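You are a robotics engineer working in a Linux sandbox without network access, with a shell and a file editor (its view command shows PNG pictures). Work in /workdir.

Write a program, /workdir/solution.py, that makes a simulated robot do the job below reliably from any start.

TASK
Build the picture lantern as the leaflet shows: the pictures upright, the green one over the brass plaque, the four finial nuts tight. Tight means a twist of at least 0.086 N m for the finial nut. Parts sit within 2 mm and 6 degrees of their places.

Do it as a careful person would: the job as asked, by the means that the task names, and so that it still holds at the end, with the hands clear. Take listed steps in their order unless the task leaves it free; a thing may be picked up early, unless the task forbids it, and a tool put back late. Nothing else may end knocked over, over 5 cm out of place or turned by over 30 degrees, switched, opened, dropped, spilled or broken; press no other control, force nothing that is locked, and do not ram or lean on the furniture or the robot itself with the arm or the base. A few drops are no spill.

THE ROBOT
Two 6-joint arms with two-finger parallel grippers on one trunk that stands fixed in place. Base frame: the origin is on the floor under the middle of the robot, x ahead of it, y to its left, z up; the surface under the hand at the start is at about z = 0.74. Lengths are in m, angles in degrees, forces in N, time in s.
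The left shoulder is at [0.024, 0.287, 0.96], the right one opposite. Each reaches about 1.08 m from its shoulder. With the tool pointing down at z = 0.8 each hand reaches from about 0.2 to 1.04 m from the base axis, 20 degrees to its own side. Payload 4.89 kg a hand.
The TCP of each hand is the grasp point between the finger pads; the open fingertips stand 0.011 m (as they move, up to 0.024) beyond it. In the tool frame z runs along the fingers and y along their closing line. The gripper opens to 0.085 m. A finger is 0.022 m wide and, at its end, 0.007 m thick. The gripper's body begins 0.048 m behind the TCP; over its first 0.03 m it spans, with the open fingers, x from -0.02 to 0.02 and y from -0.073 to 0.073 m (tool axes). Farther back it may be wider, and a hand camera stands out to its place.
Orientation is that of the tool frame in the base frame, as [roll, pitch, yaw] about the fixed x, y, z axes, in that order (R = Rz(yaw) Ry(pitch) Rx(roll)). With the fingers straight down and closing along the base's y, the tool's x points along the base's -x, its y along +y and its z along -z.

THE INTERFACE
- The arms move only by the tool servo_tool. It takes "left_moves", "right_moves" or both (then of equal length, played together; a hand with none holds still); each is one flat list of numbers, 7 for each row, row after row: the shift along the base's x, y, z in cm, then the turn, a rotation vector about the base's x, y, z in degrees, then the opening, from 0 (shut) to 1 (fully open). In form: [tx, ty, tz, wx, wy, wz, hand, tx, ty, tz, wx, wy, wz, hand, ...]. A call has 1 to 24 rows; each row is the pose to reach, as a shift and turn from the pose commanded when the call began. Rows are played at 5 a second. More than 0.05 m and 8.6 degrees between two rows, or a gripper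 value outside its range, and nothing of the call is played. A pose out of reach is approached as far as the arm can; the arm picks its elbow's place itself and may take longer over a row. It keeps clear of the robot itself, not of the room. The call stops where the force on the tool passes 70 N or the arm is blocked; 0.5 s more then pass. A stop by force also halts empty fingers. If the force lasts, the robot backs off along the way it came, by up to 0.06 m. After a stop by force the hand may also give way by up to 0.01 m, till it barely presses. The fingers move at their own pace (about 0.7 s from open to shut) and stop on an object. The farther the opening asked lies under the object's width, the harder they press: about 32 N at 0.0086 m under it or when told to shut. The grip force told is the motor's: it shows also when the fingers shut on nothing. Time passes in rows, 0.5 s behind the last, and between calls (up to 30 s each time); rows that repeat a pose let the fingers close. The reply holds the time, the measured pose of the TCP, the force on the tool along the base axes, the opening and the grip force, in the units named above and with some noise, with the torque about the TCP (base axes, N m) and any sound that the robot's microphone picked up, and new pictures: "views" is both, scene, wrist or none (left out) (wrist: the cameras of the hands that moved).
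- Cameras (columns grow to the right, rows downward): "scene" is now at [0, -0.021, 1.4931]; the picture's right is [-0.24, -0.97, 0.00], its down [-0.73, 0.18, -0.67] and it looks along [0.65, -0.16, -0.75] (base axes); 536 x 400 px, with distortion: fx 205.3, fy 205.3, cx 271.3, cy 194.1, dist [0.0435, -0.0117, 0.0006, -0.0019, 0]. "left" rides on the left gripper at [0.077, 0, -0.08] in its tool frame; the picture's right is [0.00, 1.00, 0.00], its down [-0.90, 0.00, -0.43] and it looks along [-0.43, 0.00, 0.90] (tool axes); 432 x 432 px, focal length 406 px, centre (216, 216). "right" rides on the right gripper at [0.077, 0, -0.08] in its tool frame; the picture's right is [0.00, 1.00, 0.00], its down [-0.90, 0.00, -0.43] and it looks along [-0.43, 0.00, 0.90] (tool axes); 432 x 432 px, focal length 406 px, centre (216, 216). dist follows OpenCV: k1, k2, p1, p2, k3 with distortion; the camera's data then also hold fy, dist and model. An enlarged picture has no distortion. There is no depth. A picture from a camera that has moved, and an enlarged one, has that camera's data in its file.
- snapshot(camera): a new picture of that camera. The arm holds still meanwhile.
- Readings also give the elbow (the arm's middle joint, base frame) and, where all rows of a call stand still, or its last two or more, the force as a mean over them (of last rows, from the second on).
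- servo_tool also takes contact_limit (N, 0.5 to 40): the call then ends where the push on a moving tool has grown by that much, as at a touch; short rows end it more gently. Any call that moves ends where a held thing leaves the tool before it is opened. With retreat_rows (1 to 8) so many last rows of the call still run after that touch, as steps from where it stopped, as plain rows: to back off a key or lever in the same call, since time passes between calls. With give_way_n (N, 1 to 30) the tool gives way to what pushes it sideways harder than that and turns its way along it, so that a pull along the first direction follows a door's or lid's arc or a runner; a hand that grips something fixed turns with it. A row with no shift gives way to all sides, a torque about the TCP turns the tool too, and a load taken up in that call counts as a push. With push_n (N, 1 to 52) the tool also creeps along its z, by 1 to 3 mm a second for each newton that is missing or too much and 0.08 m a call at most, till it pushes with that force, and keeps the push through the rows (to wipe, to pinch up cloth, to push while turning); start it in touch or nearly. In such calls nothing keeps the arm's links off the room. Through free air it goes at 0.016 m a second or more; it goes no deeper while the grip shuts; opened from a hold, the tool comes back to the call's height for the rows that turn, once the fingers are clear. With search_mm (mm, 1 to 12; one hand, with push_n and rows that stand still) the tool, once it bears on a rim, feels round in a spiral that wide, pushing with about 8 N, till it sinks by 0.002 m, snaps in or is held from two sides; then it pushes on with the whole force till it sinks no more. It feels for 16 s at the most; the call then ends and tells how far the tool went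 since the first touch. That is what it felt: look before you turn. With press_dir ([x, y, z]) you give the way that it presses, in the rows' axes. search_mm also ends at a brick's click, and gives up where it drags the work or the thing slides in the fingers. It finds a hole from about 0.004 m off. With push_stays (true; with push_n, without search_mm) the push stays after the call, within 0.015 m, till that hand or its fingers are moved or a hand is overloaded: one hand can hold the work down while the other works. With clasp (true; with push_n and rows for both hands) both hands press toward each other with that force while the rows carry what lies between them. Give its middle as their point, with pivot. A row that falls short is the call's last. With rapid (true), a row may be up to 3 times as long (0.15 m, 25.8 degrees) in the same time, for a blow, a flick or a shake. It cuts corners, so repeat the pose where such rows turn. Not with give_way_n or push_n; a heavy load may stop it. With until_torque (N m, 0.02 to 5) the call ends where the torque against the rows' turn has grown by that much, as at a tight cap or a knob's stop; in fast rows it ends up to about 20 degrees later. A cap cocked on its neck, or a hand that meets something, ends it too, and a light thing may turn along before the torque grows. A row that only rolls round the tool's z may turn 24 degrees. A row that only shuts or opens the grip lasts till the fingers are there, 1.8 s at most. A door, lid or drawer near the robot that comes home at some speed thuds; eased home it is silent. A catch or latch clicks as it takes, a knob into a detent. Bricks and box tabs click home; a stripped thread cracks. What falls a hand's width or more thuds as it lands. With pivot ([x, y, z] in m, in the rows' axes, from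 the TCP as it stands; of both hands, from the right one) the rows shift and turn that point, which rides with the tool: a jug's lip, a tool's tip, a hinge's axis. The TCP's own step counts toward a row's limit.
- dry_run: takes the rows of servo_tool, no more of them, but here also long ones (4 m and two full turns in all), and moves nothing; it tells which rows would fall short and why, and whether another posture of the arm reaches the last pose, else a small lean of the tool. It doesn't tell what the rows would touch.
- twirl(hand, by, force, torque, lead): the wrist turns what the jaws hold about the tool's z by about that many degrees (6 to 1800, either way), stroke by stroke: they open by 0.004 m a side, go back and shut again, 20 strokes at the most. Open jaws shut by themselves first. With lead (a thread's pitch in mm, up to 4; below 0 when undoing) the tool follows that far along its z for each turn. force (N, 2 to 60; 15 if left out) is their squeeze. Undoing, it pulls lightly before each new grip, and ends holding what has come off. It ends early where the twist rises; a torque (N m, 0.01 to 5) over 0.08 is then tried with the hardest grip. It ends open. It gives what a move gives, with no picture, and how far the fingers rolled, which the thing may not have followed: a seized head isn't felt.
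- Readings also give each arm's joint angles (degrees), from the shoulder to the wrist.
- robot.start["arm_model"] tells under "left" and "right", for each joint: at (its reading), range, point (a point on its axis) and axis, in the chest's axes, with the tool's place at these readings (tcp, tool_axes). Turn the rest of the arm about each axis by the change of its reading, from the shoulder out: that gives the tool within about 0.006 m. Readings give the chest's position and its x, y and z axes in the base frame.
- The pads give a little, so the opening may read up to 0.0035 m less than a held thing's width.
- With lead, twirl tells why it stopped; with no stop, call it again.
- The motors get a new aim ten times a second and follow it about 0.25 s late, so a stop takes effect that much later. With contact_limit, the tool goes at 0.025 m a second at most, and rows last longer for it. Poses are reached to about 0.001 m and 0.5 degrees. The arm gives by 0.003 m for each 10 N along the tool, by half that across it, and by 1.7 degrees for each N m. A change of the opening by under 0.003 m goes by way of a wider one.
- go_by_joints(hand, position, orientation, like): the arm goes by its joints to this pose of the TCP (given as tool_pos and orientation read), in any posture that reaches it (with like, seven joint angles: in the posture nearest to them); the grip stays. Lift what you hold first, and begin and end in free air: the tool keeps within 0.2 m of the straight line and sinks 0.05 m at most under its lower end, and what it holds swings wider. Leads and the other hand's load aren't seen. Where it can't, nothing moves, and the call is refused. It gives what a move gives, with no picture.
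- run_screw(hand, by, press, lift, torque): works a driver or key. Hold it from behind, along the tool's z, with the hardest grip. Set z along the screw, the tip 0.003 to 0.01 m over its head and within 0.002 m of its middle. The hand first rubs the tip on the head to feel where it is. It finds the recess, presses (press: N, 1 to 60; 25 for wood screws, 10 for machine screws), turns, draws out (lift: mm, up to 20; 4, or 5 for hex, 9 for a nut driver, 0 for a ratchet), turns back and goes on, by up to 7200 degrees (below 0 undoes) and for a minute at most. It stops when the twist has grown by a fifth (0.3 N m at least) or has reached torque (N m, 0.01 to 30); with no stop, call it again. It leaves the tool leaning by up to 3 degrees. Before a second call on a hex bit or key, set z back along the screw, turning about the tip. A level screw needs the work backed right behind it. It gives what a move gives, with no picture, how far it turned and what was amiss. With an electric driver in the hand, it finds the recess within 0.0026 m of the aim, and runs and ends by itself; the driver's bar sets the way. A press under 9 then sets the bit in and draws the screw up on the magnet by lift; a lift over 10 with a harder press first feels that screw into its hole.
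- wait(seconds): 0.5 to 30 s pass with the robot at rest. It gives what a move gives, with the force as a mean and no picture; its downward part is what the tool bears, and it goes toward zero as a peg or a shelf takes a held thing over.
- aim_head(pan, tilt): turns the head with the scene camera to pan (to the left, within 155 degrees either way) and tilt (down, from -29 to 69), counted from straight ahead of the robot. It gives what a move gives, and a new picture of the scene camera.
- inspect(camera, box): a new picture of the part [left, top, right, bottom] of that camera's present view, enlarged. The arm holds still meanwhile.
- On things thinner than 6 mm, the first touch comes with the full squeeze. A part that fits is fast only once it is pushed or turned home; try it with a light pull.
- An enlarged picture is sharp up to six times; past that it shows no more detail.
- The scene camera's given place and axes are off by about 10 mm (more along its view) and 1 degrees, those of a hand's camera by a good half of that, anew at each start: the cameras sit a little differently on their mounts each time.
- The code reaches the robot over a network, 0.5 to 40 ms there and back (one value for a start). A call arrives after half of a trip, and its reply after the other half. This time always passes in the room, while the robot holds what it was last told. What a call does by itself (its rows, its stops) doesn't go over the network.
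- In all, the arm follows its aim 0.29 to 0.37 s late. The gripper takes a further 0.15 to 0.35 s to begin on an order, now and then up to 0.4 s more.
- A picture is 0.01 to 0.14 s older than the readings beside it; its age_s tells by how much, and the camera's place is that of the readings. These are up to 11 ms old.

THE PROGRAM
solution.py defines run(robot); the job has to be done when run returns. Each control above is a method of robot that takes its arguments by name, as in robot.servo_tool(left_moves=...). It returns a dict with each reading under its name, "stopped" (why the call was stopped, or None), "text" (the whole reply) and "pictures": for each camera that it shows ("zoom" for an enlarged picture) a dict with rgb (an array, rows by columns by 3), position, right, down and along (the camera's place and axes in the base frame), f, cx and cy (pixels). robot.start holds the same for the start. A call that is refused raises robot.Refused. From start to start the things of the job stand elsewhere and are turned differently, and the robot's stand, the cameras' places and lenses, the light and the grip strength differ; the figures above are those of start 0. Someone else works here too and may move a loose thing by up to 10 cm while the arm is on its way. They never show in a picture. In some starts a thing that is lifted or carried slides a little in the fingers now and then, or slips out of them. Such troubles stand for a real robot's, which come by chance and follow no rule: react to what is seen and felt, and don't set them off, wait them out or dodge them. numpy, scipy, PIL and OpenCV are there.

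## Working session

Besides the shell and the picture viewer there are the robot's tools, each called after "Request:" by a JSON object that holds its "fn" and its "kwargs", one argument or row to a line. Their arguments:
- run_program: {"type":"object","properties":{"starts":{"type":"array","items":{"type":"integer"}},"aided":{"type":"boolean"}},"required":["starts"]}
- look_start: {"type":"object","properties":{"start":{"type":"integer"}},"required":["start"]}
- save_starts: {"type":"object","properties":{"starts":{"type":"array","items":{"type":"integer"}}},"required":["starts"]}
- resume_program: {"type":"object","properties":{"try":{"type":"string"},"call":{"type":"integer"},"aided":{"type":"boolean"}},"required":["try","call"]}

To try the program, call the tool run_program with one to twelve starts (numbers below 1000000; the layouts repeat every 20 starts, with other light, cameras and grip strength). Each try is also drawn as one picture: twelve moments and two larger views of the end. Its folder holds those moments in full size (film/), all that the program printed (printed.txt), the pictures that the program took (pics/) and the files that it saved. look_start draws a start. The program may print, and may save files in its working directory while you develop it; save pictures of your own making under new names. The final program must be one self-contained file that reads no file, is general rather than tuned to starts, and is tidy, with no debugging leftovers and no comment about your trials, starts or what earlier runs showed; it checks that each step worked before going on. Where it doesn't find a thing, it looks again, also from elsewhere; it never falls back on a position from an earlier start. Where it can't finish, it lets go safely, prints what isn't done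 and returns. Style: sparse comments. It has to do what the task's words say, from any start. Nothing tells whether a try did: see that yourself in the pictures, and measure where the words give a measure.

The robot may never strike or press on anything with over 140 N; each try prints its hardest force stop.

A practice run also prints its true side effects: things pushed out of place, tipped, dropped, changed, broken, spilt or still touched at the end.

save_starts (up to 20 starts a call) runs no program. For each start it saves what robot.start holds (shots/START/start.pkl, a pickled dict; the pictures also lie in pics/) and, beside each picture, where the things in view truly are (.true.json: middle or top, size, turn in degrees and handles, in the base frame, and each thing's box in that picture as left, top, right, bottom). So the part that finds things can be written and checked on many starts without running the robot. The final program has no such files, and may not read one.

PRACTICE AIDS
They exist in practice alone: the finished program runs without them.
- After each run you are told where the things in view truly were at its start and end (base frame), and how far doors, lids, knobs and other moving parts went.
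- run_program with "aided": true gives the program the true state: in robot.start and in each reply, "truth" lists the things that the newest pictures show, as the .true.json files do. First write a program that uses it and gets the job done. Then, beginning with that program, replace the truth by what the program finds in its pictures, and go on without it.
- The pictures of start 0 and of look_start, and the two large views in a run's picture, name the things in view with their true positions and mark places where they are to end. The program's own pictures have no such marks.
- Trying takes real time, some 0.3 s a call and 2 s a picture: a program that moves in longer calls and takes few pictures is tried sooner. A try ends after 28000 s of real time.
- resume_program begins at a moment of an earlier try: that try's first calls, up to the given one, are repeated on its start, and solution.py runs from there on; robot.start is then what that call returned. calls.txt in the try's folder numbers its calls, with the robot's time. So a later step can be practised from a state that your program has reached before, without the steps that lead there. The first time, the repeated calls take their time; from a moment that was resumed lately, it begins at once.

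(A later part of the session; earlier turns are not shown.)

```bash
cd /workdir; grep -A130 'DROP blue' runs/031_start162/log.txt | grep -v -E 'base by|settle|find lantern|face|saved|perched' | sed -E 's/(TRUTH).*(green panel.*blue panel [^;]*;).*/\1 \2/; s/(STOCK [0-9]+).*(rack.*)board.*/\1 \2/' | cut -c1-230 | head -60
```

```text
!! DROP blue panel 0.01 call 430
   placed [ 0.29 -0.15  1.22] mm [ 0.04  0.58 -1.76] deg 0.17 154
   placed [-0.17  0.45  5.87] mm [-0.39  0.58  1.26] deg 0.15 177
   placed [0.46 0.2  6.46] mm [-1.76  1.58 -1.32] deg 0.18 213
!! LOST blue panel call 442
TRUTH green panel [0.83, 0.283, 0.786] y18 t4; yellow panel [0.798, 0.383, 0.786] y18 t2; orange panel [0.845, 0.235, 0.786] y18 t2; blue panel [0.816, 0.295, 0.785] y15 t19;
STOCK 10 rack 0.47 [0.821 0.31 ]; yellow panel 0.59 [0.797 0.382]; orange panel 0.88 [0.844 0.237]; 
   examine blue panel tilt 161 [0.816 0.295 0.787] 0.62 -> 0.5 [813.07 307.58 744.76] mm [18.52 -0.06 15.02] deg
PLAN blue panel  left cost 8.92 headings 15 -41 lean 0 call 471 940.0
   spot blue panel [ 0.26  1.24 -0.31] mm [ 0.6  -0.06  0.26] deg 0.71 145
   spot blue panel [ 0.19  1.26 -0.42] mm [-0.11  0.29  0.61] deg 0.43 169
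   gripped 0.0087 [0.9  0.46 5.59] [-1.34  1.19 -3.64] mm [ 0.31 -0.11 -0.3 ] deg
!! LOST blue panel call 480
TRUTH green panel [0.829, 0.292, 0.792] y15 t12; yellow panel [0.8, 0.4, 0.786] y16 t0; orange panel [0.841, 0.249, 0.786] y16 t0; blue panel [0.817, 0.298, 0.789] y16 t18;
STOCK 10 rack 0.58 [0.822 0.32 ]; orange panel 0.78 [0.843 0.246]; yellow panel 0.58 [0.803 0.394]; 
   examine blue panel tilt 11 [0.821 0.298 0.792] 0.47 -> 0.47 [828.34 296.68 744.7 ] mm [ 4.41 -0.02 15.57] deg
PLAN blue panel  left cost 3.47 headings 16 -41 lean 0 call 509 1025.0
   spot blue panel [ 0.27  0.02 -0.05] mm [ 0.11  0.   -0.15] deg 0.93 136
   spot blue panel [-0.33  0.19 -0.05] mm [ 0.02 -0.    0.03] deg 0.88 157
   gripped 0.0083 [-0.63  2.12  1.18] [-0.27  0.33 -0.69] mm [-0.18  0.11 -0.07] deg
!! LOST blue panel call 517
TRUTH green panel [0.83, 0.291, 0.787] y16 t3; yellow panel [0.802, 0.392, 0.786] y16 t0; orange panel [0.843, 0.244, 0.786] y16 t4; blue panel [0.822, 0.296, 0.786] y15 t9;
STOCK 11 rack 0.56 [0.823 0.317]; yellow panel 0.78 [0.804 0.391]; blue panel 0.39 [0.826 0.294]; orange panel 0.76 [0.844 0.244]; 
   examine blue panel tilt 3 [0.827 0.292 0.786] 0.39 -> 0.46 [820.15 302.36 746.75] mm [  -9.3    -0.15 -164.6 ] deg
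      upright 0.45 [829.54 292.69 744.85] mm [  -3.95    0.02 -164.46] deg
PLAN blue panel  left cost 5.22 headings 16 -41 lean 14 call 546 1105.1
   spot blue panel [-0.03 -0.13 -0.06] mm [-0.15 -0.   -0.09] deg 0.89 138
   spot blue panel [-0.44 -0.19 -0.12] mm [-0.08 -0.   -0.02] deg 0.93 159
   gripped 0.0084 [0.05 1.69 2.66] [-0.39  0.29 -1.2 ] mm [ 0.14 -0.03  0.03] deg
!! LOST blue panel call 554
TRUTH green panel [0.83, 0.286, 0.786] y15 t0; yellow panel [0.805, 0.386, 0.786] y15 t0; orange panel [0.845, 0.235, 0.786] y15 t0; blue panel [0.823, 0.291, 0.786] y15 t5;
STOCK 11 rack 0.54 [0.825 0.31 ]; yellow panel 0.66 [0.806 0.385]; green panel 0.47 [0.826 0.287]; orange panel 0.78 [0.845 0.236]; 
   examine blue panel tilt 7 [ 0.352 -0.231  0.783] 0.28 -> 0.0 [0. 0. 0.] mm [0. 0. 0.] deg
STOCK 11 rack 0.55 [0.825 0.311]; yellow panel 0.62 [0.805 0.386]; blue panel 0.40 [0.829 0.285]; orange panel 0.70 [0.845 0.236]; 
   examine blue panel tilt 3 [0.83  0.283 0.786] 0.4 -> 0.4 [821.62 295.5  749.81] mm [ 8.11  0.27 15.15] deg
      upright 0.34 [830.   286.12 744.68] mm [  -3.59    0.01 -164.73] deg
   examine blue panel tilt 8 [0.823 0.29  0.796] 0.51 -> 0.37 [825.5  284.1  826.88] mm [ 172.56   -0.21 -164.76] deg
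PLAN blue panel  left cost 4.21 headings 15 -41 lean 0 call 619 1267.0
   spot blue panel [-5.21  4.45  0.57] mm [ 0.2   0.03 -0.19] deg 0.66 185
   spot blue panel [0.25 0.9  0.1 ] mm [ 0.36 -0.09 -0.03] deg 0.63 156
   gripped 0.0083 [-0.58  2.14  0.98] [ 0.31  0.18 -0.13] mm [ 0.14 -0.19 -0.18] deg
!! LOST blue panel call 627
TRUTH green panel [0.831, 0.282, 0.787] y15 t3; yellow panel [0.805, 0.384, 0.786] y15 t0; orange panel [0.846, 0.233, 0.786] y15 t0; blue panel [0.824, 0.288, 0.786] y15 t8;
STOCK 11 rack 0.51 [0.825 0.308]; orange panel 0.76 [0.846 0.233]; green panel 0.41 [0.827 0.284]; yellow panel 0.69 [0.806 0.383]; 
STOCK 11 rack 0.54 [0.825 0.309]; yellow panel 0.62 [0.806 0.383]; blue panel 0.42 [0.829 0.283]; orange panel 0.71 [0.845 0.233]; 
   examine blue panel tilt 4 [0.83  0.28  0.786] 0.42 -> 0.46 [822.13 293.72 746.6 ] mm [  -9.22   -0.17 -164.91] deg
      upright 0.41 [830.4  283.78 744.74] mm [  -3.96    0.01 -164.73] deg
PLAN blue panel  left cost 7.22 headings 15 -41 lean 14 call 680 1397.3
   spot blue panel [-0.44 -0.28 -0.06] mm [-0.08 -0.   -0.15] deg 0.92 138
   spot blue panel [-0.58  0.18 -0.09] mm [-0.06 -0.   -0.02] deg 0.92 158
   gripped 0.0088 [-0.07  0.73  2.87] [-0.35 -0.25 -1.54] mm [ 0.16  0.09 -0.37] deg
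!! LOST blue panel call 688
TRUTH green panel [0.831, 0.277, 0.786] y15 t0; yellow panel [0.807, 0.377, 0.786] y15 t0; orange panel [0.848, 0.226, 0.786] y15 t0; blue panel [0.824, 0.282, 0.786] y15 t5;
STOCK 11 rack 0.56 [0.827 0.303]; yellow panel 0.61 [0.808 0.376]; green panel 0.49 [0.828 0.278]; orange panel 0.73 [0.847 0.227]; 
STOCK 11 rack 0.57 [0.827 0.302]; yellow panel 0.42 [0.81  0.376]; green panel 0.43 [0.827 0.279]; orange panel 0.68 [0.847 0.227]; 
   placed [0.   0.32 1.52] mm [-0.27 -0.06 -0.25] deg 0.16 161
   placed [0.18 0.05 1.02] mm [ 0.16  0.1  -0.73] deg 0.19 164
   placed [-0.    0.01 -1.54] mm [-0.02 -0.17 -1.51] deg 0.19 132
   placed [ 0.18 -1.28  5.7 ] mm [ 1.27 -0.53 -2.78] deg 0.14 169
   placed [-0.07 -0.16  0.95] mm [ 0.18  0.18 -0.46] deg 0.12 142
```

```bash
cd /workdir && ls dev && wc -l dev/p*.py && cat dev/build.py && cat dev/p1_geom.py dev/p2_view.py
```

```text
build.py
devtools.py
e_drop.py
e_fault.py
e_slip.py
e_slip2.py
e_stop.py
e_torque.py
lib.py
meas.py
measure1.py
measure2.py
measure3.py
measure4.py
measure5.py
mlib.py
p1_geom.py
p2_view.py
p3_find.py
p4_arm.py
p5_job.py
sheet.py
t1.py
x1.py
x2.py
  268 dev/p1_geom.py
  227 dev/p2_view.py
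  238 dev/p3_find.py
  166 dev/p4_arm.py
  846 dev/p5_job.py
 1745 total
import sys,glob,base64,re
# usage: build.py final | build.py dev [experiment.py] [state.pkl]
src=''.join(open(f).read() for f in sorted(glob.glob('/workdir/dev/p[0-9]_*.py')))
if sys.argv[1]=='final':
    src=''.join(l for l in src.splitlines(True) if '#dbg' not in l and not re.match(r'\s*(log|keep)\(',l))
else:
    src+=open('/workdir/dev/devtools.py').read()
    state=[a for a in sys.argv[2:] if a.endswith('.pkl')]
    src+='\nSTATE=%r\n'%(base64.b64encode(open(state[0],'rb').read()) if state else None)
    for a in sys.argv[2:]:
        if a.endswith('.py'): src+=open(a).read()
compile(src,'solution.py','exec')
open('/workdir/solution.py','w').write(src)
print(len(src.splitlines()),'lines')
"""Builds the picture lantern with two arms, guided by edge models fitted to the hand cameras' pictures."""
from collections import namedtuple
from contextlib import suppress
from functools import cached_property, lru_cache
from itertools import product

import cv2
import numpy as np
from scipy.optimize import least_squares
from scipy.spatial.distance import cdist
from scipy.spatial.transform import Rotation

MM = 1e-3
UP = np.array([0.0, 0.0, 1.0])
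QUARTER_TURN = np.array([[0, 1], [-1, 0]])


# ---------------------------------------------------------------- poses (4 x 4 matrices)

def pose(position=(0, 0, 0), rotation=None):
    T = np.eye(4)
    T[:3, 3] = position
    if rotation is not None:
        T[:3, :3] = rotation
    return T


def shift(x=0.0, y=0.0, z=0.0):
    return pose((x, y, z))


def turn(axis, degrees):
    return pose(rotation=Rotation.from_euler(axis, degrees, degrees=True).as_matrix())


def twist(six):
    return pose(six[:3], Rotation.from_rotvec(six[3:]).as_matrix())


def untwist(T):
    return np.r_[T[:3, 3], Rotation.from_matrix(T[:3, :3]).as_rotvec()]


def inv(T):
    return pose(-T[:3, :3].T @ T[:3, 3], T[:3, :3].T)


def apply(T, points):
    return np.asarray(points, float) @ T[:3, :3].T + T[:3, 3]


def unit(v):
    v = np.asarray(v, float)
    return v / np.maximum(np.linalg.norm(v, axis=-1, keepdims=True), 1e-12)


def wrap(degrees, period=360.0):
    return (degrees + period / 2) % period - period / 2


def yaw_of(T):
    return np.degrees(np.arctan2(T[1, 0], T[0, 0]))


def tilt_of(T):
    return np.degrees(np.arccos(np.clip(T[2, 2], -1, 1)))


def standing(position, yaw=0.0):
    return pose(position) @ turn('z', yaw)


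def gap(A, B):
    """Distance (m) and angle (degrees) between two poses."""
    d = untwist(inv(A) @ B)
    return np.linalg.norm(d[:3]), np.degrees(np.linalg.norm(d[3:]))


# ---------------------------------------------------------------- shapes of the parts (built in mm)

class Shape:
    """Edges with the normals of their two faces, and convex solids that hide what lies behind them."""

    def __init__(self):
        self.edges = np.zeros((0, 13))
        self.solids = []

    def lines(self, a, b, normal1, normal2, crease):
        columns = [np.broadcast_to(c, np.shape(a)) for c in (a * MM, b * MM, normal1, normal2)]
        self.edges = np.vstack([self.edges, np.column_stack(columns + [np.full(len(a), crease)])])
        return self

    def rim(self, outline, z):
        loop = np.c_[outline, np.full(len(outline), z)]
        return self.lines(loop, np.roll(loop, -1, 0), UP, UP, True)

    def loft(self, rings, creases=(), foot=True, solid=True):
        """A skin over rings of (outline, z), from the bottom up."""
        loops = [np.c_[outline, np.full(len(outline), z)] for outline, z in rings]
        faces = [-UP] + [unit(np.cross(np.roll(a, -1, 0) - a, b - a)) for a, b in zip(loops, loops[1:])] + [UP]
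        for k, loop in enumerate(loops):
            if k or foot:
                self.lines(loop, np.roll(loop, -1, 0), faces[k], faces[k + 1], k in creases)
            if k:
                self.lines(loops[k - 1], loop, np.roll(faces[k], 1, 0), faces[k], False)
        if solid:
            for (low, z0), (high, z1) in zip(rings, rings[1:]):
                every = max(1, len(low) // 12) if len(low) > 20 else 1
                if z1 > z0:
                    self.solid(low[::every], z0, z1, high[::every])
        return self

    def solid(self, low, z0, z1, high=None):
        high = np.c_[low if high is None else high, np.full(len(low), z1)] * MM
        low = np.c_[low, np.full(len(low), z0)] * MM
        normals = unit(np.cross(np.roll(low, -1, 0) - low, high - low))
        planes = np.vstack([np.c_[normals, np.sum(normals * low, 1)], [0, 0, 1, z1 * MM], [0, 0, -1, -z0 * MM]])
        self.solids.append((planes, np.vstack([low, high])))
        return self

    def prism(self, outline, z0, z1, foot=True):
        return self.loft([(outline, z0), (outline, z1)], creases=(1,), foot=foot)

    def lathe(self, profile, at=(0, 0), sides=36, **options):
        return self.loft([(circle(radius, at, sides), z) for radius, z in profile], **options)

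    def add(self, other, T):
        R = T[:3, :3]
        a, b, n1, n2, crease = np.split(other.edges, [3, 6, 9, 12], 1)
        self.edges = np.vstack([self.edges, np.c_[apply(T, a), apply(T, b), n1 @ R.T, n2 @ R.T, crease]])
        for planes, corners in other.solids:
            normals = planes[:, :3] @ R.T
            self.solids.append((np.c_[normals, planes[:, 3] + normals @ T[:3, 3]], apply(T, corners)))
        return self

    @property
    def corners(self):
        return np.vstack([corners for _, corners in self.solids])

    def distance(self, points):
        """How far outside the solids each point lies, at the least."""
        return np.min([np.max(points @ planes[:, :3].T - planes[:, 3], 1) for planes, _ in self.solids], 0)

    @cached_property
    def filling(self):
        """Points scattered through the solids, more of them toward the outside."""
        low, high = self.corners.min(0), self.corners.max(0)
        points = low + (high - low) * (0.02 + 0.96 * np.random.default_rng(0).beta(0.6, 0.6, (3000, 3)))
        return points[self.distance(points) < 0]

    @cached_property
    def frame(self):
        """Points along the solids' edges and across their faces."""
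        points = []
        for _, corners in self.solids:
            low, high = corners.reshape(2, -1, 3)
            for start, end in ((low, high), (high, high.mean(0))):
                for share in np.linspace(0, 1, int(np.linalg.norm(end - start, axis=1).max() / 0.008) + 2)[int(start is high):]:
                    loop = start + share * (end - start)
                    for a, b in zip(loop, np.roll(loop, -1, 0)):
                        points.append(np.linspace(a, b, int(np.linalg.norm(b - a) / 0.008) + 1, endpoint=False))
        return np.vstack(points)


QUADRANTS = np.array([[1, 1], [-1, 1], [-1, -1], [1, -1]])


def circle(radius, at=(0, 0), sides=32):
    angles = np.arange(sides) * 2 * np.pi / sides
    return np.c_[np.cos(angles), np.sin(angles)] * radius + at


def oblong(length, width, at=(0, 0), rounding=0.0):
    corners = QUADRANTS * [length / 2 - rounding, width / 2 - rounding] + at
    if not rounding:
        return corners
    arcs = np.radians(90 * np.arange(4)[:, None] + np.linspace(0, 90, 4))
    return (corners[:, None] + rounding * np.stack([np.cos(arcs), np.sin(arcs)], -1)).reshape(-1, 2)


RODS = QUADRANTS * 40.0
DECK, WELL_FLOOR, POCKET_FLOOR, EAVES, ROOF_TOP, ROD_TOP = 20.0, 16.0, 16.0, 104.0, 109.6, 119.0
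POST_LENGTH, PANEL_WIDTH, PANEL_HEIGHT, PANEL_THICKNESS, THREAD_PITCH = 88.0, 69.0, 83.0, 3.8, 0.8


def base_shape():
    shape = Shape().prism(oblong(112, 112, rounding=6), 0, DECK, foot=False).rim(circle(19.35), DECK)
    for rod in RODS:
        shape.rim(oblong(18.6, 18.6, rod), DECK)
        shape.lathe([(2.3, POCKET_FLOOR), (2.3, 108), (2.5, 108), (2.5, ROD_TOP - 0.9), (1.6, ROD_TOP)], rod, 12)
    return shape


def post_shape():
    def section(half):
        side = np.array([[half, -half], [half, -2.3], [5, -2.3], [5, 2.3], [half, 2.3]])
        return np.vstack([side @ np.linalg.matrix_power(QUARTER_TURN, k) for k in range(4)])

    rings = [(section(8.2), 0), (section(8.95), 1.5), (section(8.95), POST_LENGTH - 1.5), (section(8.2), POST_LENGTH)]
    shape = Shape().loft(rings, creases=(3,), solid=False).rim(circle(2.95, sides=16), POST_LENGTH)
    shape.solid(oblong(10, 10), 0, POST_LENGTH)
    for k, quadrant in enumerate(QUADRANTS):
        shape.solid(oblong(6.65, 6.65, quadrant * 5.625), 1, POST_LENGTH - 1)
        lips = np.array([[8.95, -2.3, 2], [8.95, 2.3, 2]])
        shape.add(Shape().lines(lips, lips + (POST_LENGTH - 4) * UP, (1, 0, 0), (1, 0, 0), True), turn('z', 90 * k))
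    return shape


def panel_shape():
    half, cut = PANEL_WIDTH / 2, 2.0
    face = np.array([[half - cut, 0], [half, cut], [half, PANEL_HEIGHT], [-half, PANEL_HEIGHT], [-half, cut], [cut - half, 0]])
    sheet = Shape().loft([(face, -PANEL_THICKNESS / 2), (face, PANEL_THICKNESS / 2)], creases=(0, 1))
    sheet.edges[-len(face):, 12] = True
    return Shape().add(sheet, turn('x', 90))


def roof_shape():
    thickness = ROOF_TOP - EAVES
    shape = Shape().prism(oblong(108, 108, rounding=6), 0, thickness, foot=False).rim(circle(32.5), thickness)
    for rod in RODS:
        shape.rim(circle(2.95, rod, 16), thickness)
    shape.solid(circle(32, sides=12), thickness, 14, circle(10, sides=12))
    return shape.lathe([(9, 14), (9, 36.3), (5.7, 40)], sides=24, creases=(2,), foot=False)


def rack_shape():
    shape = Shape().prism(oblong(60, 210), 0, 5, foot=False)
    for slot in RACK_SLOTS:
        shape.solid(oblong(54, 17, (0, slot)), 5, 24)
    return shape


RACK_SLOTS = (np.arange(4) - 1.5) * 52.5
BOARD_PEGS = (np.arange(4) - 1.5) * 45.0
RACK_FLOOR, BOARD_TOP = 5.0, 8.0
SHAPES = {
    'base': base_shape(),
    'light': Shape().lathe([(17.9, 0), (18.9, 1), (18.9, 15), (17, 17.2)], creases=(3,))
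                    .lathe([(2.9, 17.2), (5, 24), (0.9, 36.2)], sides=12),
    'tube': Shape().lathe([(23, 0), (23, 60)], creases=(1,)).rim(circle(19.6), 60),
    'post': post_shape(),
    'panel': panel_shape(),
    'roof': roof_shape(),
    'nut': Shape().lathe([(8.85, 0), (8.9, 13.9), (7.55, 19), (3.15, 23.7), (2, 25)], sides=24),
    'rack': rack_shape(),
    'board': Shape().prism(oblong(50, 180), 0, BOARD_TOP, foot=False),
    'leaflet': Shape().loft([(oblong(300, 422), 0), (oblong(2, 422), 260)], creases=(1,)),
}


def fingertip(width):
    """How far beyond the TCP the fingers end at that opening (both in mm)."""
    return np.sqrt(57 ** 2 - (width / 2 - 5.5) ** 2) - 33


@lru_cache(maxsize=64)
def finger_shape(width):
    shape, half, tip = Shape(), width / 2, fingertip(width)
    for side in (1, -1):
        shape.solid(oblong(23, 8, (0, side * (half + 3.5))), tip - 40, tip)
        shape.solid(oblong(17, 14, (0, side * (half + 7))), tip - 40, tip - 6)
        shape.solid(oblong(40, 72, (0, side * 36)), -80, tip - 38, oblong(32, 33, (0, side * (half + 15.5))))
    return shape


HAND_BODY = (Shape().solid(oblong(40, 86), -100, -47, oblong(36, 44)).solid(circle(40, sides=8), -200, -100)
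             .solid(circle(65, sides=8), -310, -185).solid(oblong(26, 34, (-42, 0)), -120, -81)
             .solid(oblong(66, 30, (69, 0)), -125, -80))


# ---------------------------------------------------------------- pictures and edge fitting

class View:
    """One picture; mount is the correction to the place that its camera reports."""

    def __init__(self, picture, mount=None):
        self.rgb = np.asarray(picture['rgb'])  #dbg
        self.smooth = cv2.GaussianBlur(np.asarray(picture['rgb'], np.float32), (0, 0), 0.7)
        self.size = np.array(self.smooth.shape[1::-1])
        self.f = picture['f']
        self.centre = np.array([picture['cx'], picture['cy']]) - 0.5
        axes = np.column_stack([picture['right'], picture['down'], picture['along']])
        self.reported = pose(picture['position'], Rotation.from_matrix(axes).as_matrix())
        self.mount = np.eye(4) if mount is None else mount
        self.blind = None
        self.arm = self.tool = self.fingers = None

    @property
    def camera(self):
        return self.reported @ self.mount

    def project(self, points):
        local = apply(inv(self.camera), points)
        return self.centre + self.f * local[..., :2] / np.maximum(local[..., 2:], 1e-3)

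    def at_height(self, pixels, z):
        flat = (np.asarray(pixels, float) - self.centre) / self.f
        ray = np.concatenate([flat, np.ones_like(flat[..., :1])], -1) @ self.camera[:3, :3].T
        eye = self.camera[:3, 3]
        return eye + ray * (z - eye[2]) / np.minimum(ray[..., 2:], -1e-3)

    def shows(self, pixels, margin=3):
        inside = np.all((pixels >= margin) & (pixels <= self.size - 1 - margin), -1)
        if self.blind is not None:
            column, row = np.clip(pixels, 0, self.size - 1).astype(int).T
            inside &= self.blind[row, column].T == 0
        return inside

    def sample(self, pixels, image=None):
        image = self.smooth if image is None else image
        flat = np.asarray(pixels, np.float32).reshape(-1, 2)
        padded = np.resize(flat, (len(flat) // 256 + 1, 256, 2))
        values = cv2.remap(image, padded, None, cv2.INTER_LINEAR, borderMode=cv2.BORDER_REPLICATE)
        return values.reshape((-1,) + image.shape[2:])[:len(flat)].reshape(np.shape(pixels)[:-1] + image.shape[2:])

    def footprint(self, shape, T, grow=0):
        """A mask of the pixels that the shape covers."""
        mask = np.zeros(self.smooth.shape[:2], np.uint8)
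        for _, corners in shape.solids:
            pixels = np.clip(self.project(apply(T, corners)), -8000, 8000)
            cv2.fillConvexPoly(mask, cv2.convexHull(np.round(pixels).astype(np.int32)), 1)
        kernel = np.ones((2 * abs(grow) + 1,) * 2, np.uint8)
        return cv2.dilate(mask, kernel) if grow >= 0 else cv2.erode(mask, kernel)

    def motion(self, points, frame):
        """How the points' pixels move with a small shift and turn in that frame: points x 2 x 6."""
        x, y, z = apply(inv(self.camera), points).T
        slope = np.array([[z, 0 * z, -x], [0 * z, z, -y]]).transpose(2, 0, 1) * (self.f / z ** 2)[:, None, None]
        slope = slope @ self.camera[:3, :3].T @ frame[:3, :3]
        return np.concatenate([slope, np.cross(apply(inv(frame), points)[:, None], slope)], 2)


@lru_cache(maxsize=10)
def edge_maps(view):
    """Edge strength (0 to 255) across each of eight directions, for three degrees of tolerance."""
    dx, dy = (cv2.Sobel(view.smooth, cv2.CV_32F, a, 1 - a, ksize=1) for a in (1, 0))
    xx, xy, yy = (np.sum(a * b, 2) for a, b in ((dx, dx), (dx, dy), (dy, dy)))
    strength = 255 * np.minimum(np.sqrt(xx + yy) / (view.smooth.mean(2) + 60) / 0.2, 1)
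    direction = np.arctan2(2 * xy, xx - yy) / 2
    sharp = [(strength * np.cos(direction - k * np.pi / 8) ** 6).astype(np.uint8) for k in range(8)]
    maps = []
    for radius in (4, 2, 0):
        disc = cv2.getStructuringElement(cv2.MORPH_ELLIPSE, (2 * radius + 1,) * 2)
        layers = [cv2.GaussianBlur(cv2.dilate(layer, disc), (0, 0), 0.5 + radius / 2) for layer in sharp]
        maps.append(np.pad(layers, ((0, 0), (1, 1), (1, 1)), constant_values=38))
    return maps


def hidden(points, eye, shape, grow):
    """Which points the shape's solids, grown by that much, hide from the eye; all in the shape's frame."""
    covered = np.zeros(len(points), bool)
    for planes, _ in shape.solids:
        start = points @ planes[:, :3].T - planes[:, 3] - grow
        rate = planes[:, :3] @ eye - planes[:, 3] - grow - start
        cross = -start / np.where(np.abs(rate) < 1e-12, 1e-12, rate)
        covered |= np.max(np.where(rate < 0, cross, 0), 1) < np.min(np.where(rate >= 0, cross, 1), 1)
    return covered


def in_sight(view, points, others, grow=0.7 * MM):
    seen = view.shows(view.project(points))
    for other, place in others:
        back = inv(place)
        seen[seen] = ~hidden(apply(back, points[seen]), apply(back, view.camera[:3, 3]), other, grow)
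    return seen


def visible_edges(view, shape, T, others=(), spacing=4.0):
    """Points on the edges that the view shows, their pixels and the edges' normals there."""
    eye = apply(inv(T), view.camera[:3, 3])
    a, b, n1, n2, crease = np.split(shape.edges, [3, 6, 9, 12], 1)
    toward = unit(eye - (a + b) / 2)
    c1, c2 = np.sum(n1 * toward, 1), np.sum(n2 * toward, 1)
    keep = (c1 * c2 < 0) | ((crease[:, 0] > 0) & (np.minimum(c1, c2) > 0.12))
    a, b = a[keep], b[keep]
    lengths = np.minimum(np.linalg.norm(view.project(apply(T, b)) - view.project(apply(T, a)), axis=1), 600)
    ends = np.cumsum(lengths)
    marks = np.arange(spacing / 2, lengths.sum() - 1e-6, spacing)
    index = np.searchsorted(ends, marks)
    along = (b - a)[index]
    local = b[index] - along * ((ends[index] - marks) / lengths[index])[:, None]
    points = apply(T, local)
    pixels = view.project(points)
    tangents = unit(view.project(apply(T, local + 1e-4 * unit(along))) - pixels)
    seen = ~hidden(local, eye, shape, -0.15 * MM) & in_sight(view, points, others)
    return points[seen], pixels[seen], (tangents @ QUARTER_TURN)[seen]


def find_edges(view, pixels, normals, reach):
    """Offsets to the likeliest edge along each normal, with weights (0 where there is none)."""
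    steps = np.arange(-reach - 2, reach + 3)
    tangents = normals @ QUARTER_TURN
    line = pixels[:, None] + steps[None, :, None] * normals[:, None]
    profile = sum(view.sample(line + side * tangents[:, None]) for side in (-1.5, 0, 1.5)) / 3
    change = np.linalg.norm(profile[:, 2:] - profile[:, :-2], axis=2)
    left, middle, right, steps = change[:, :-2], change[:, 1:-1], change[:, 2:], steps[2:-2]
    strength = middle / (profile[:, 2:-2].mean(2) + 60)
    peaks = (middle >= left) & (middle > right) & (strength > 0.035)
    merit = np.where(peaks, np.minimum(strength, 0.35) * np.exp(-0.5 * (steps / (0.7 * reach)) ** 2), 0)
    pick = np.arange(len(pixels)), np.argmax(merit, 1)
    left, middle, right = left[pick], middle[pick], right[pick]
    offset = steps[pick[1]] + 0.5 * (right - left) / np.maximum(2 * middle - left - right, 1e-6)
    found = merit[pick] > 0
    return np.where(found, offset, 0), np.where(found, np.minimum(strength[pick] / 0.15, 1), 0)


Fit = namedtuple('Fit', 'T score count')


def best_of(fits):
    return max(fits, key=lambda fit: fit.score, default=Fit(np.eye(4), 0.0, 0))


def freedom(x=0.0, y=0.0, z=0.0, about_x=0.0, about_y=0.0, about_z=0.0):
    """How far a pose may be off, given in mm and degrees."""
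    return np.maximum(np.r_[np.multiply([x, y, z], MM), np.radians([about_x, about_y, about_z])], 1e-6)


def refine(views, shape, T, free, others=(), frame=None, reaches=(3, 2, 2), start=None, calibrate=False):
    """The pose near T whose edges lie on the pictured ones; with calibrate, the views' mount is fitted too."""
    frame = T if frame is None else frame
    x = np.zeros(6) if start is None else start.copy()
    mount = freedom(*[20] * 3, *[2] * 3) if calibrate else freedom() / 100
    drift = np.repeat([1e-3] + [1e-3 if calibrate else 0.12 for _ in views[1:]], 2) * MM
    stiffness = 1 / np.r_[free, mount, drift] ** 2
    score, offset = 0.0, []
    for reach in reaches:
        moved = frame @ twist(x)
        rows = []
        for k, view in enumerate(views):
            points, pixels, normals = visible_edges(view, shape, moved @ inv(frame) @ T, others)
            if len(points):
                own = -np.einsum('pi,pij->pj', normals, view.motion(points, view.camera))
                rows.append(np.c_[np.einsum('pi,pij->pj', normals, view.motion(points, moved)), own,
                                  np.kron(np.eye(len(views))[k], own[:, :2]), np.transpose(find_edges(view, pixels, normals, reach))])
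        if not rows:
            return Fit(T, 0.0, 0)
        rows = np.vstack(rows)
        J, offset, trust = rows[:, :-2], rows[:, -2], rows[:, -1]
        step = np.zeros(len(stiffness))
        for _ in range(6):
            weight = trust / (1 + ((offset - J @ step) / (0.25 * reach)) ** 2)
            pull = J.T @ (weight * offset) - stiffness * np.r_[x, np.zeros(len(step) - 6)]
            step = np.linalg.solve(J.T @ (J * weight[:, None]) + np.diag(stiffness), pull)
        x = untwist(twist(x) @ twist(step[:6]))
        if calibrate:
            for view in views:
                view.mount = view.mount @ twist(step[6:12])
        score = np.mean(trust * np.exp(-0.5 * ((offset - J @ step) / 0.8) ** 2))
    return Fit(frame @ twist(x) @ inv(frame) @ T, score, len(offset))


def search(views, shape, T, free, others=(), frame=None, tries=4):
    """Like refine, but first tries poses all over the range that free allows."""
    frame = T if frame is None else frame
    random = np.random.default_rng(0)
    samples = []
    for view in views:
        points, pixels, normals = visible_edges(view, shape, T, others)
        every = slice(None, None, len(points) * len(views) // 260 + 1)
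        layer = np.round(np.arctan2(normals[:, 1], normals[:, 0]) * 8 / np.pi).astype(int) % 8
        if len(points):
            samples.append((view, pixels[every], view.motion(points[every], frame), layer[every]))
    if not samples:
        return Fit(T, 0.0, 0)

    def merit(xs, level):
        total = 0
        for view, pixels, slopes, layer in samples:
            at = (xs @ slopes.reshape(-1, 6).T).reshape(len(xs), -1, 2) + pixels + 1.5
            at = np.clip(at, 0, view.size + 1).astype(np.int32)
            total = total + edge_maps(view)[level][layer, at[..., 1], at[..., 0]].sum(1, dtype=int)
        return total

    slopes = np.concatenate([sample[2] for sample in samples]).reshape(-1, 6)
    metric = np.linalg.cholesky(2 * slopes.T @ slopes / len(slopes) + np.diag(1 / free ** 2))
    xs = random.uniform(-1, 1, (5000, 6)) * free
    for level, scatter, keep in ((0, 4, 60), (0, 2.5, 50), (1, 1.5, 40), (1, 1, 30), (2, 0.6, 20), (2, 0, tries)):
        xs = xs[np.argsort(-merit(xs, level))[:1200]]
        spots, best = xs @ metric, []
        while len(xs) and len(best) < keep:
            best.append(xs[0])
            apart = np.linalg.norm(spots - spots[0], axis=1) > max(scatter, 1.5)
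            xs, spots = xs[apart], spots[apart]
        best = np.array(best)
        jitter = scatter * 0.6 * random.normal(size=(len(best) * 40, 6)) @ np.linalg.inv(metric)
        xs = np.vstack([best, np.clip(np.repeat(best, 40, 0) + jitter, -1.1 * free, 1.1 * free)])
    return best_of(refine(views, shape, T, free, others, frame, start=x) for x in best)


def search_outward(views, shape, T, near, far, good, others, frame=None):
    """Searches the near range, and the far one too unless that gave a good score."""
    fit = search(views, shape, T, near, others, frame)
    wider = search(views, shape, T, far, others, frame) if fit.score < good else fit
    return wider if wider.score > fit.score + 0.08 else fit
```

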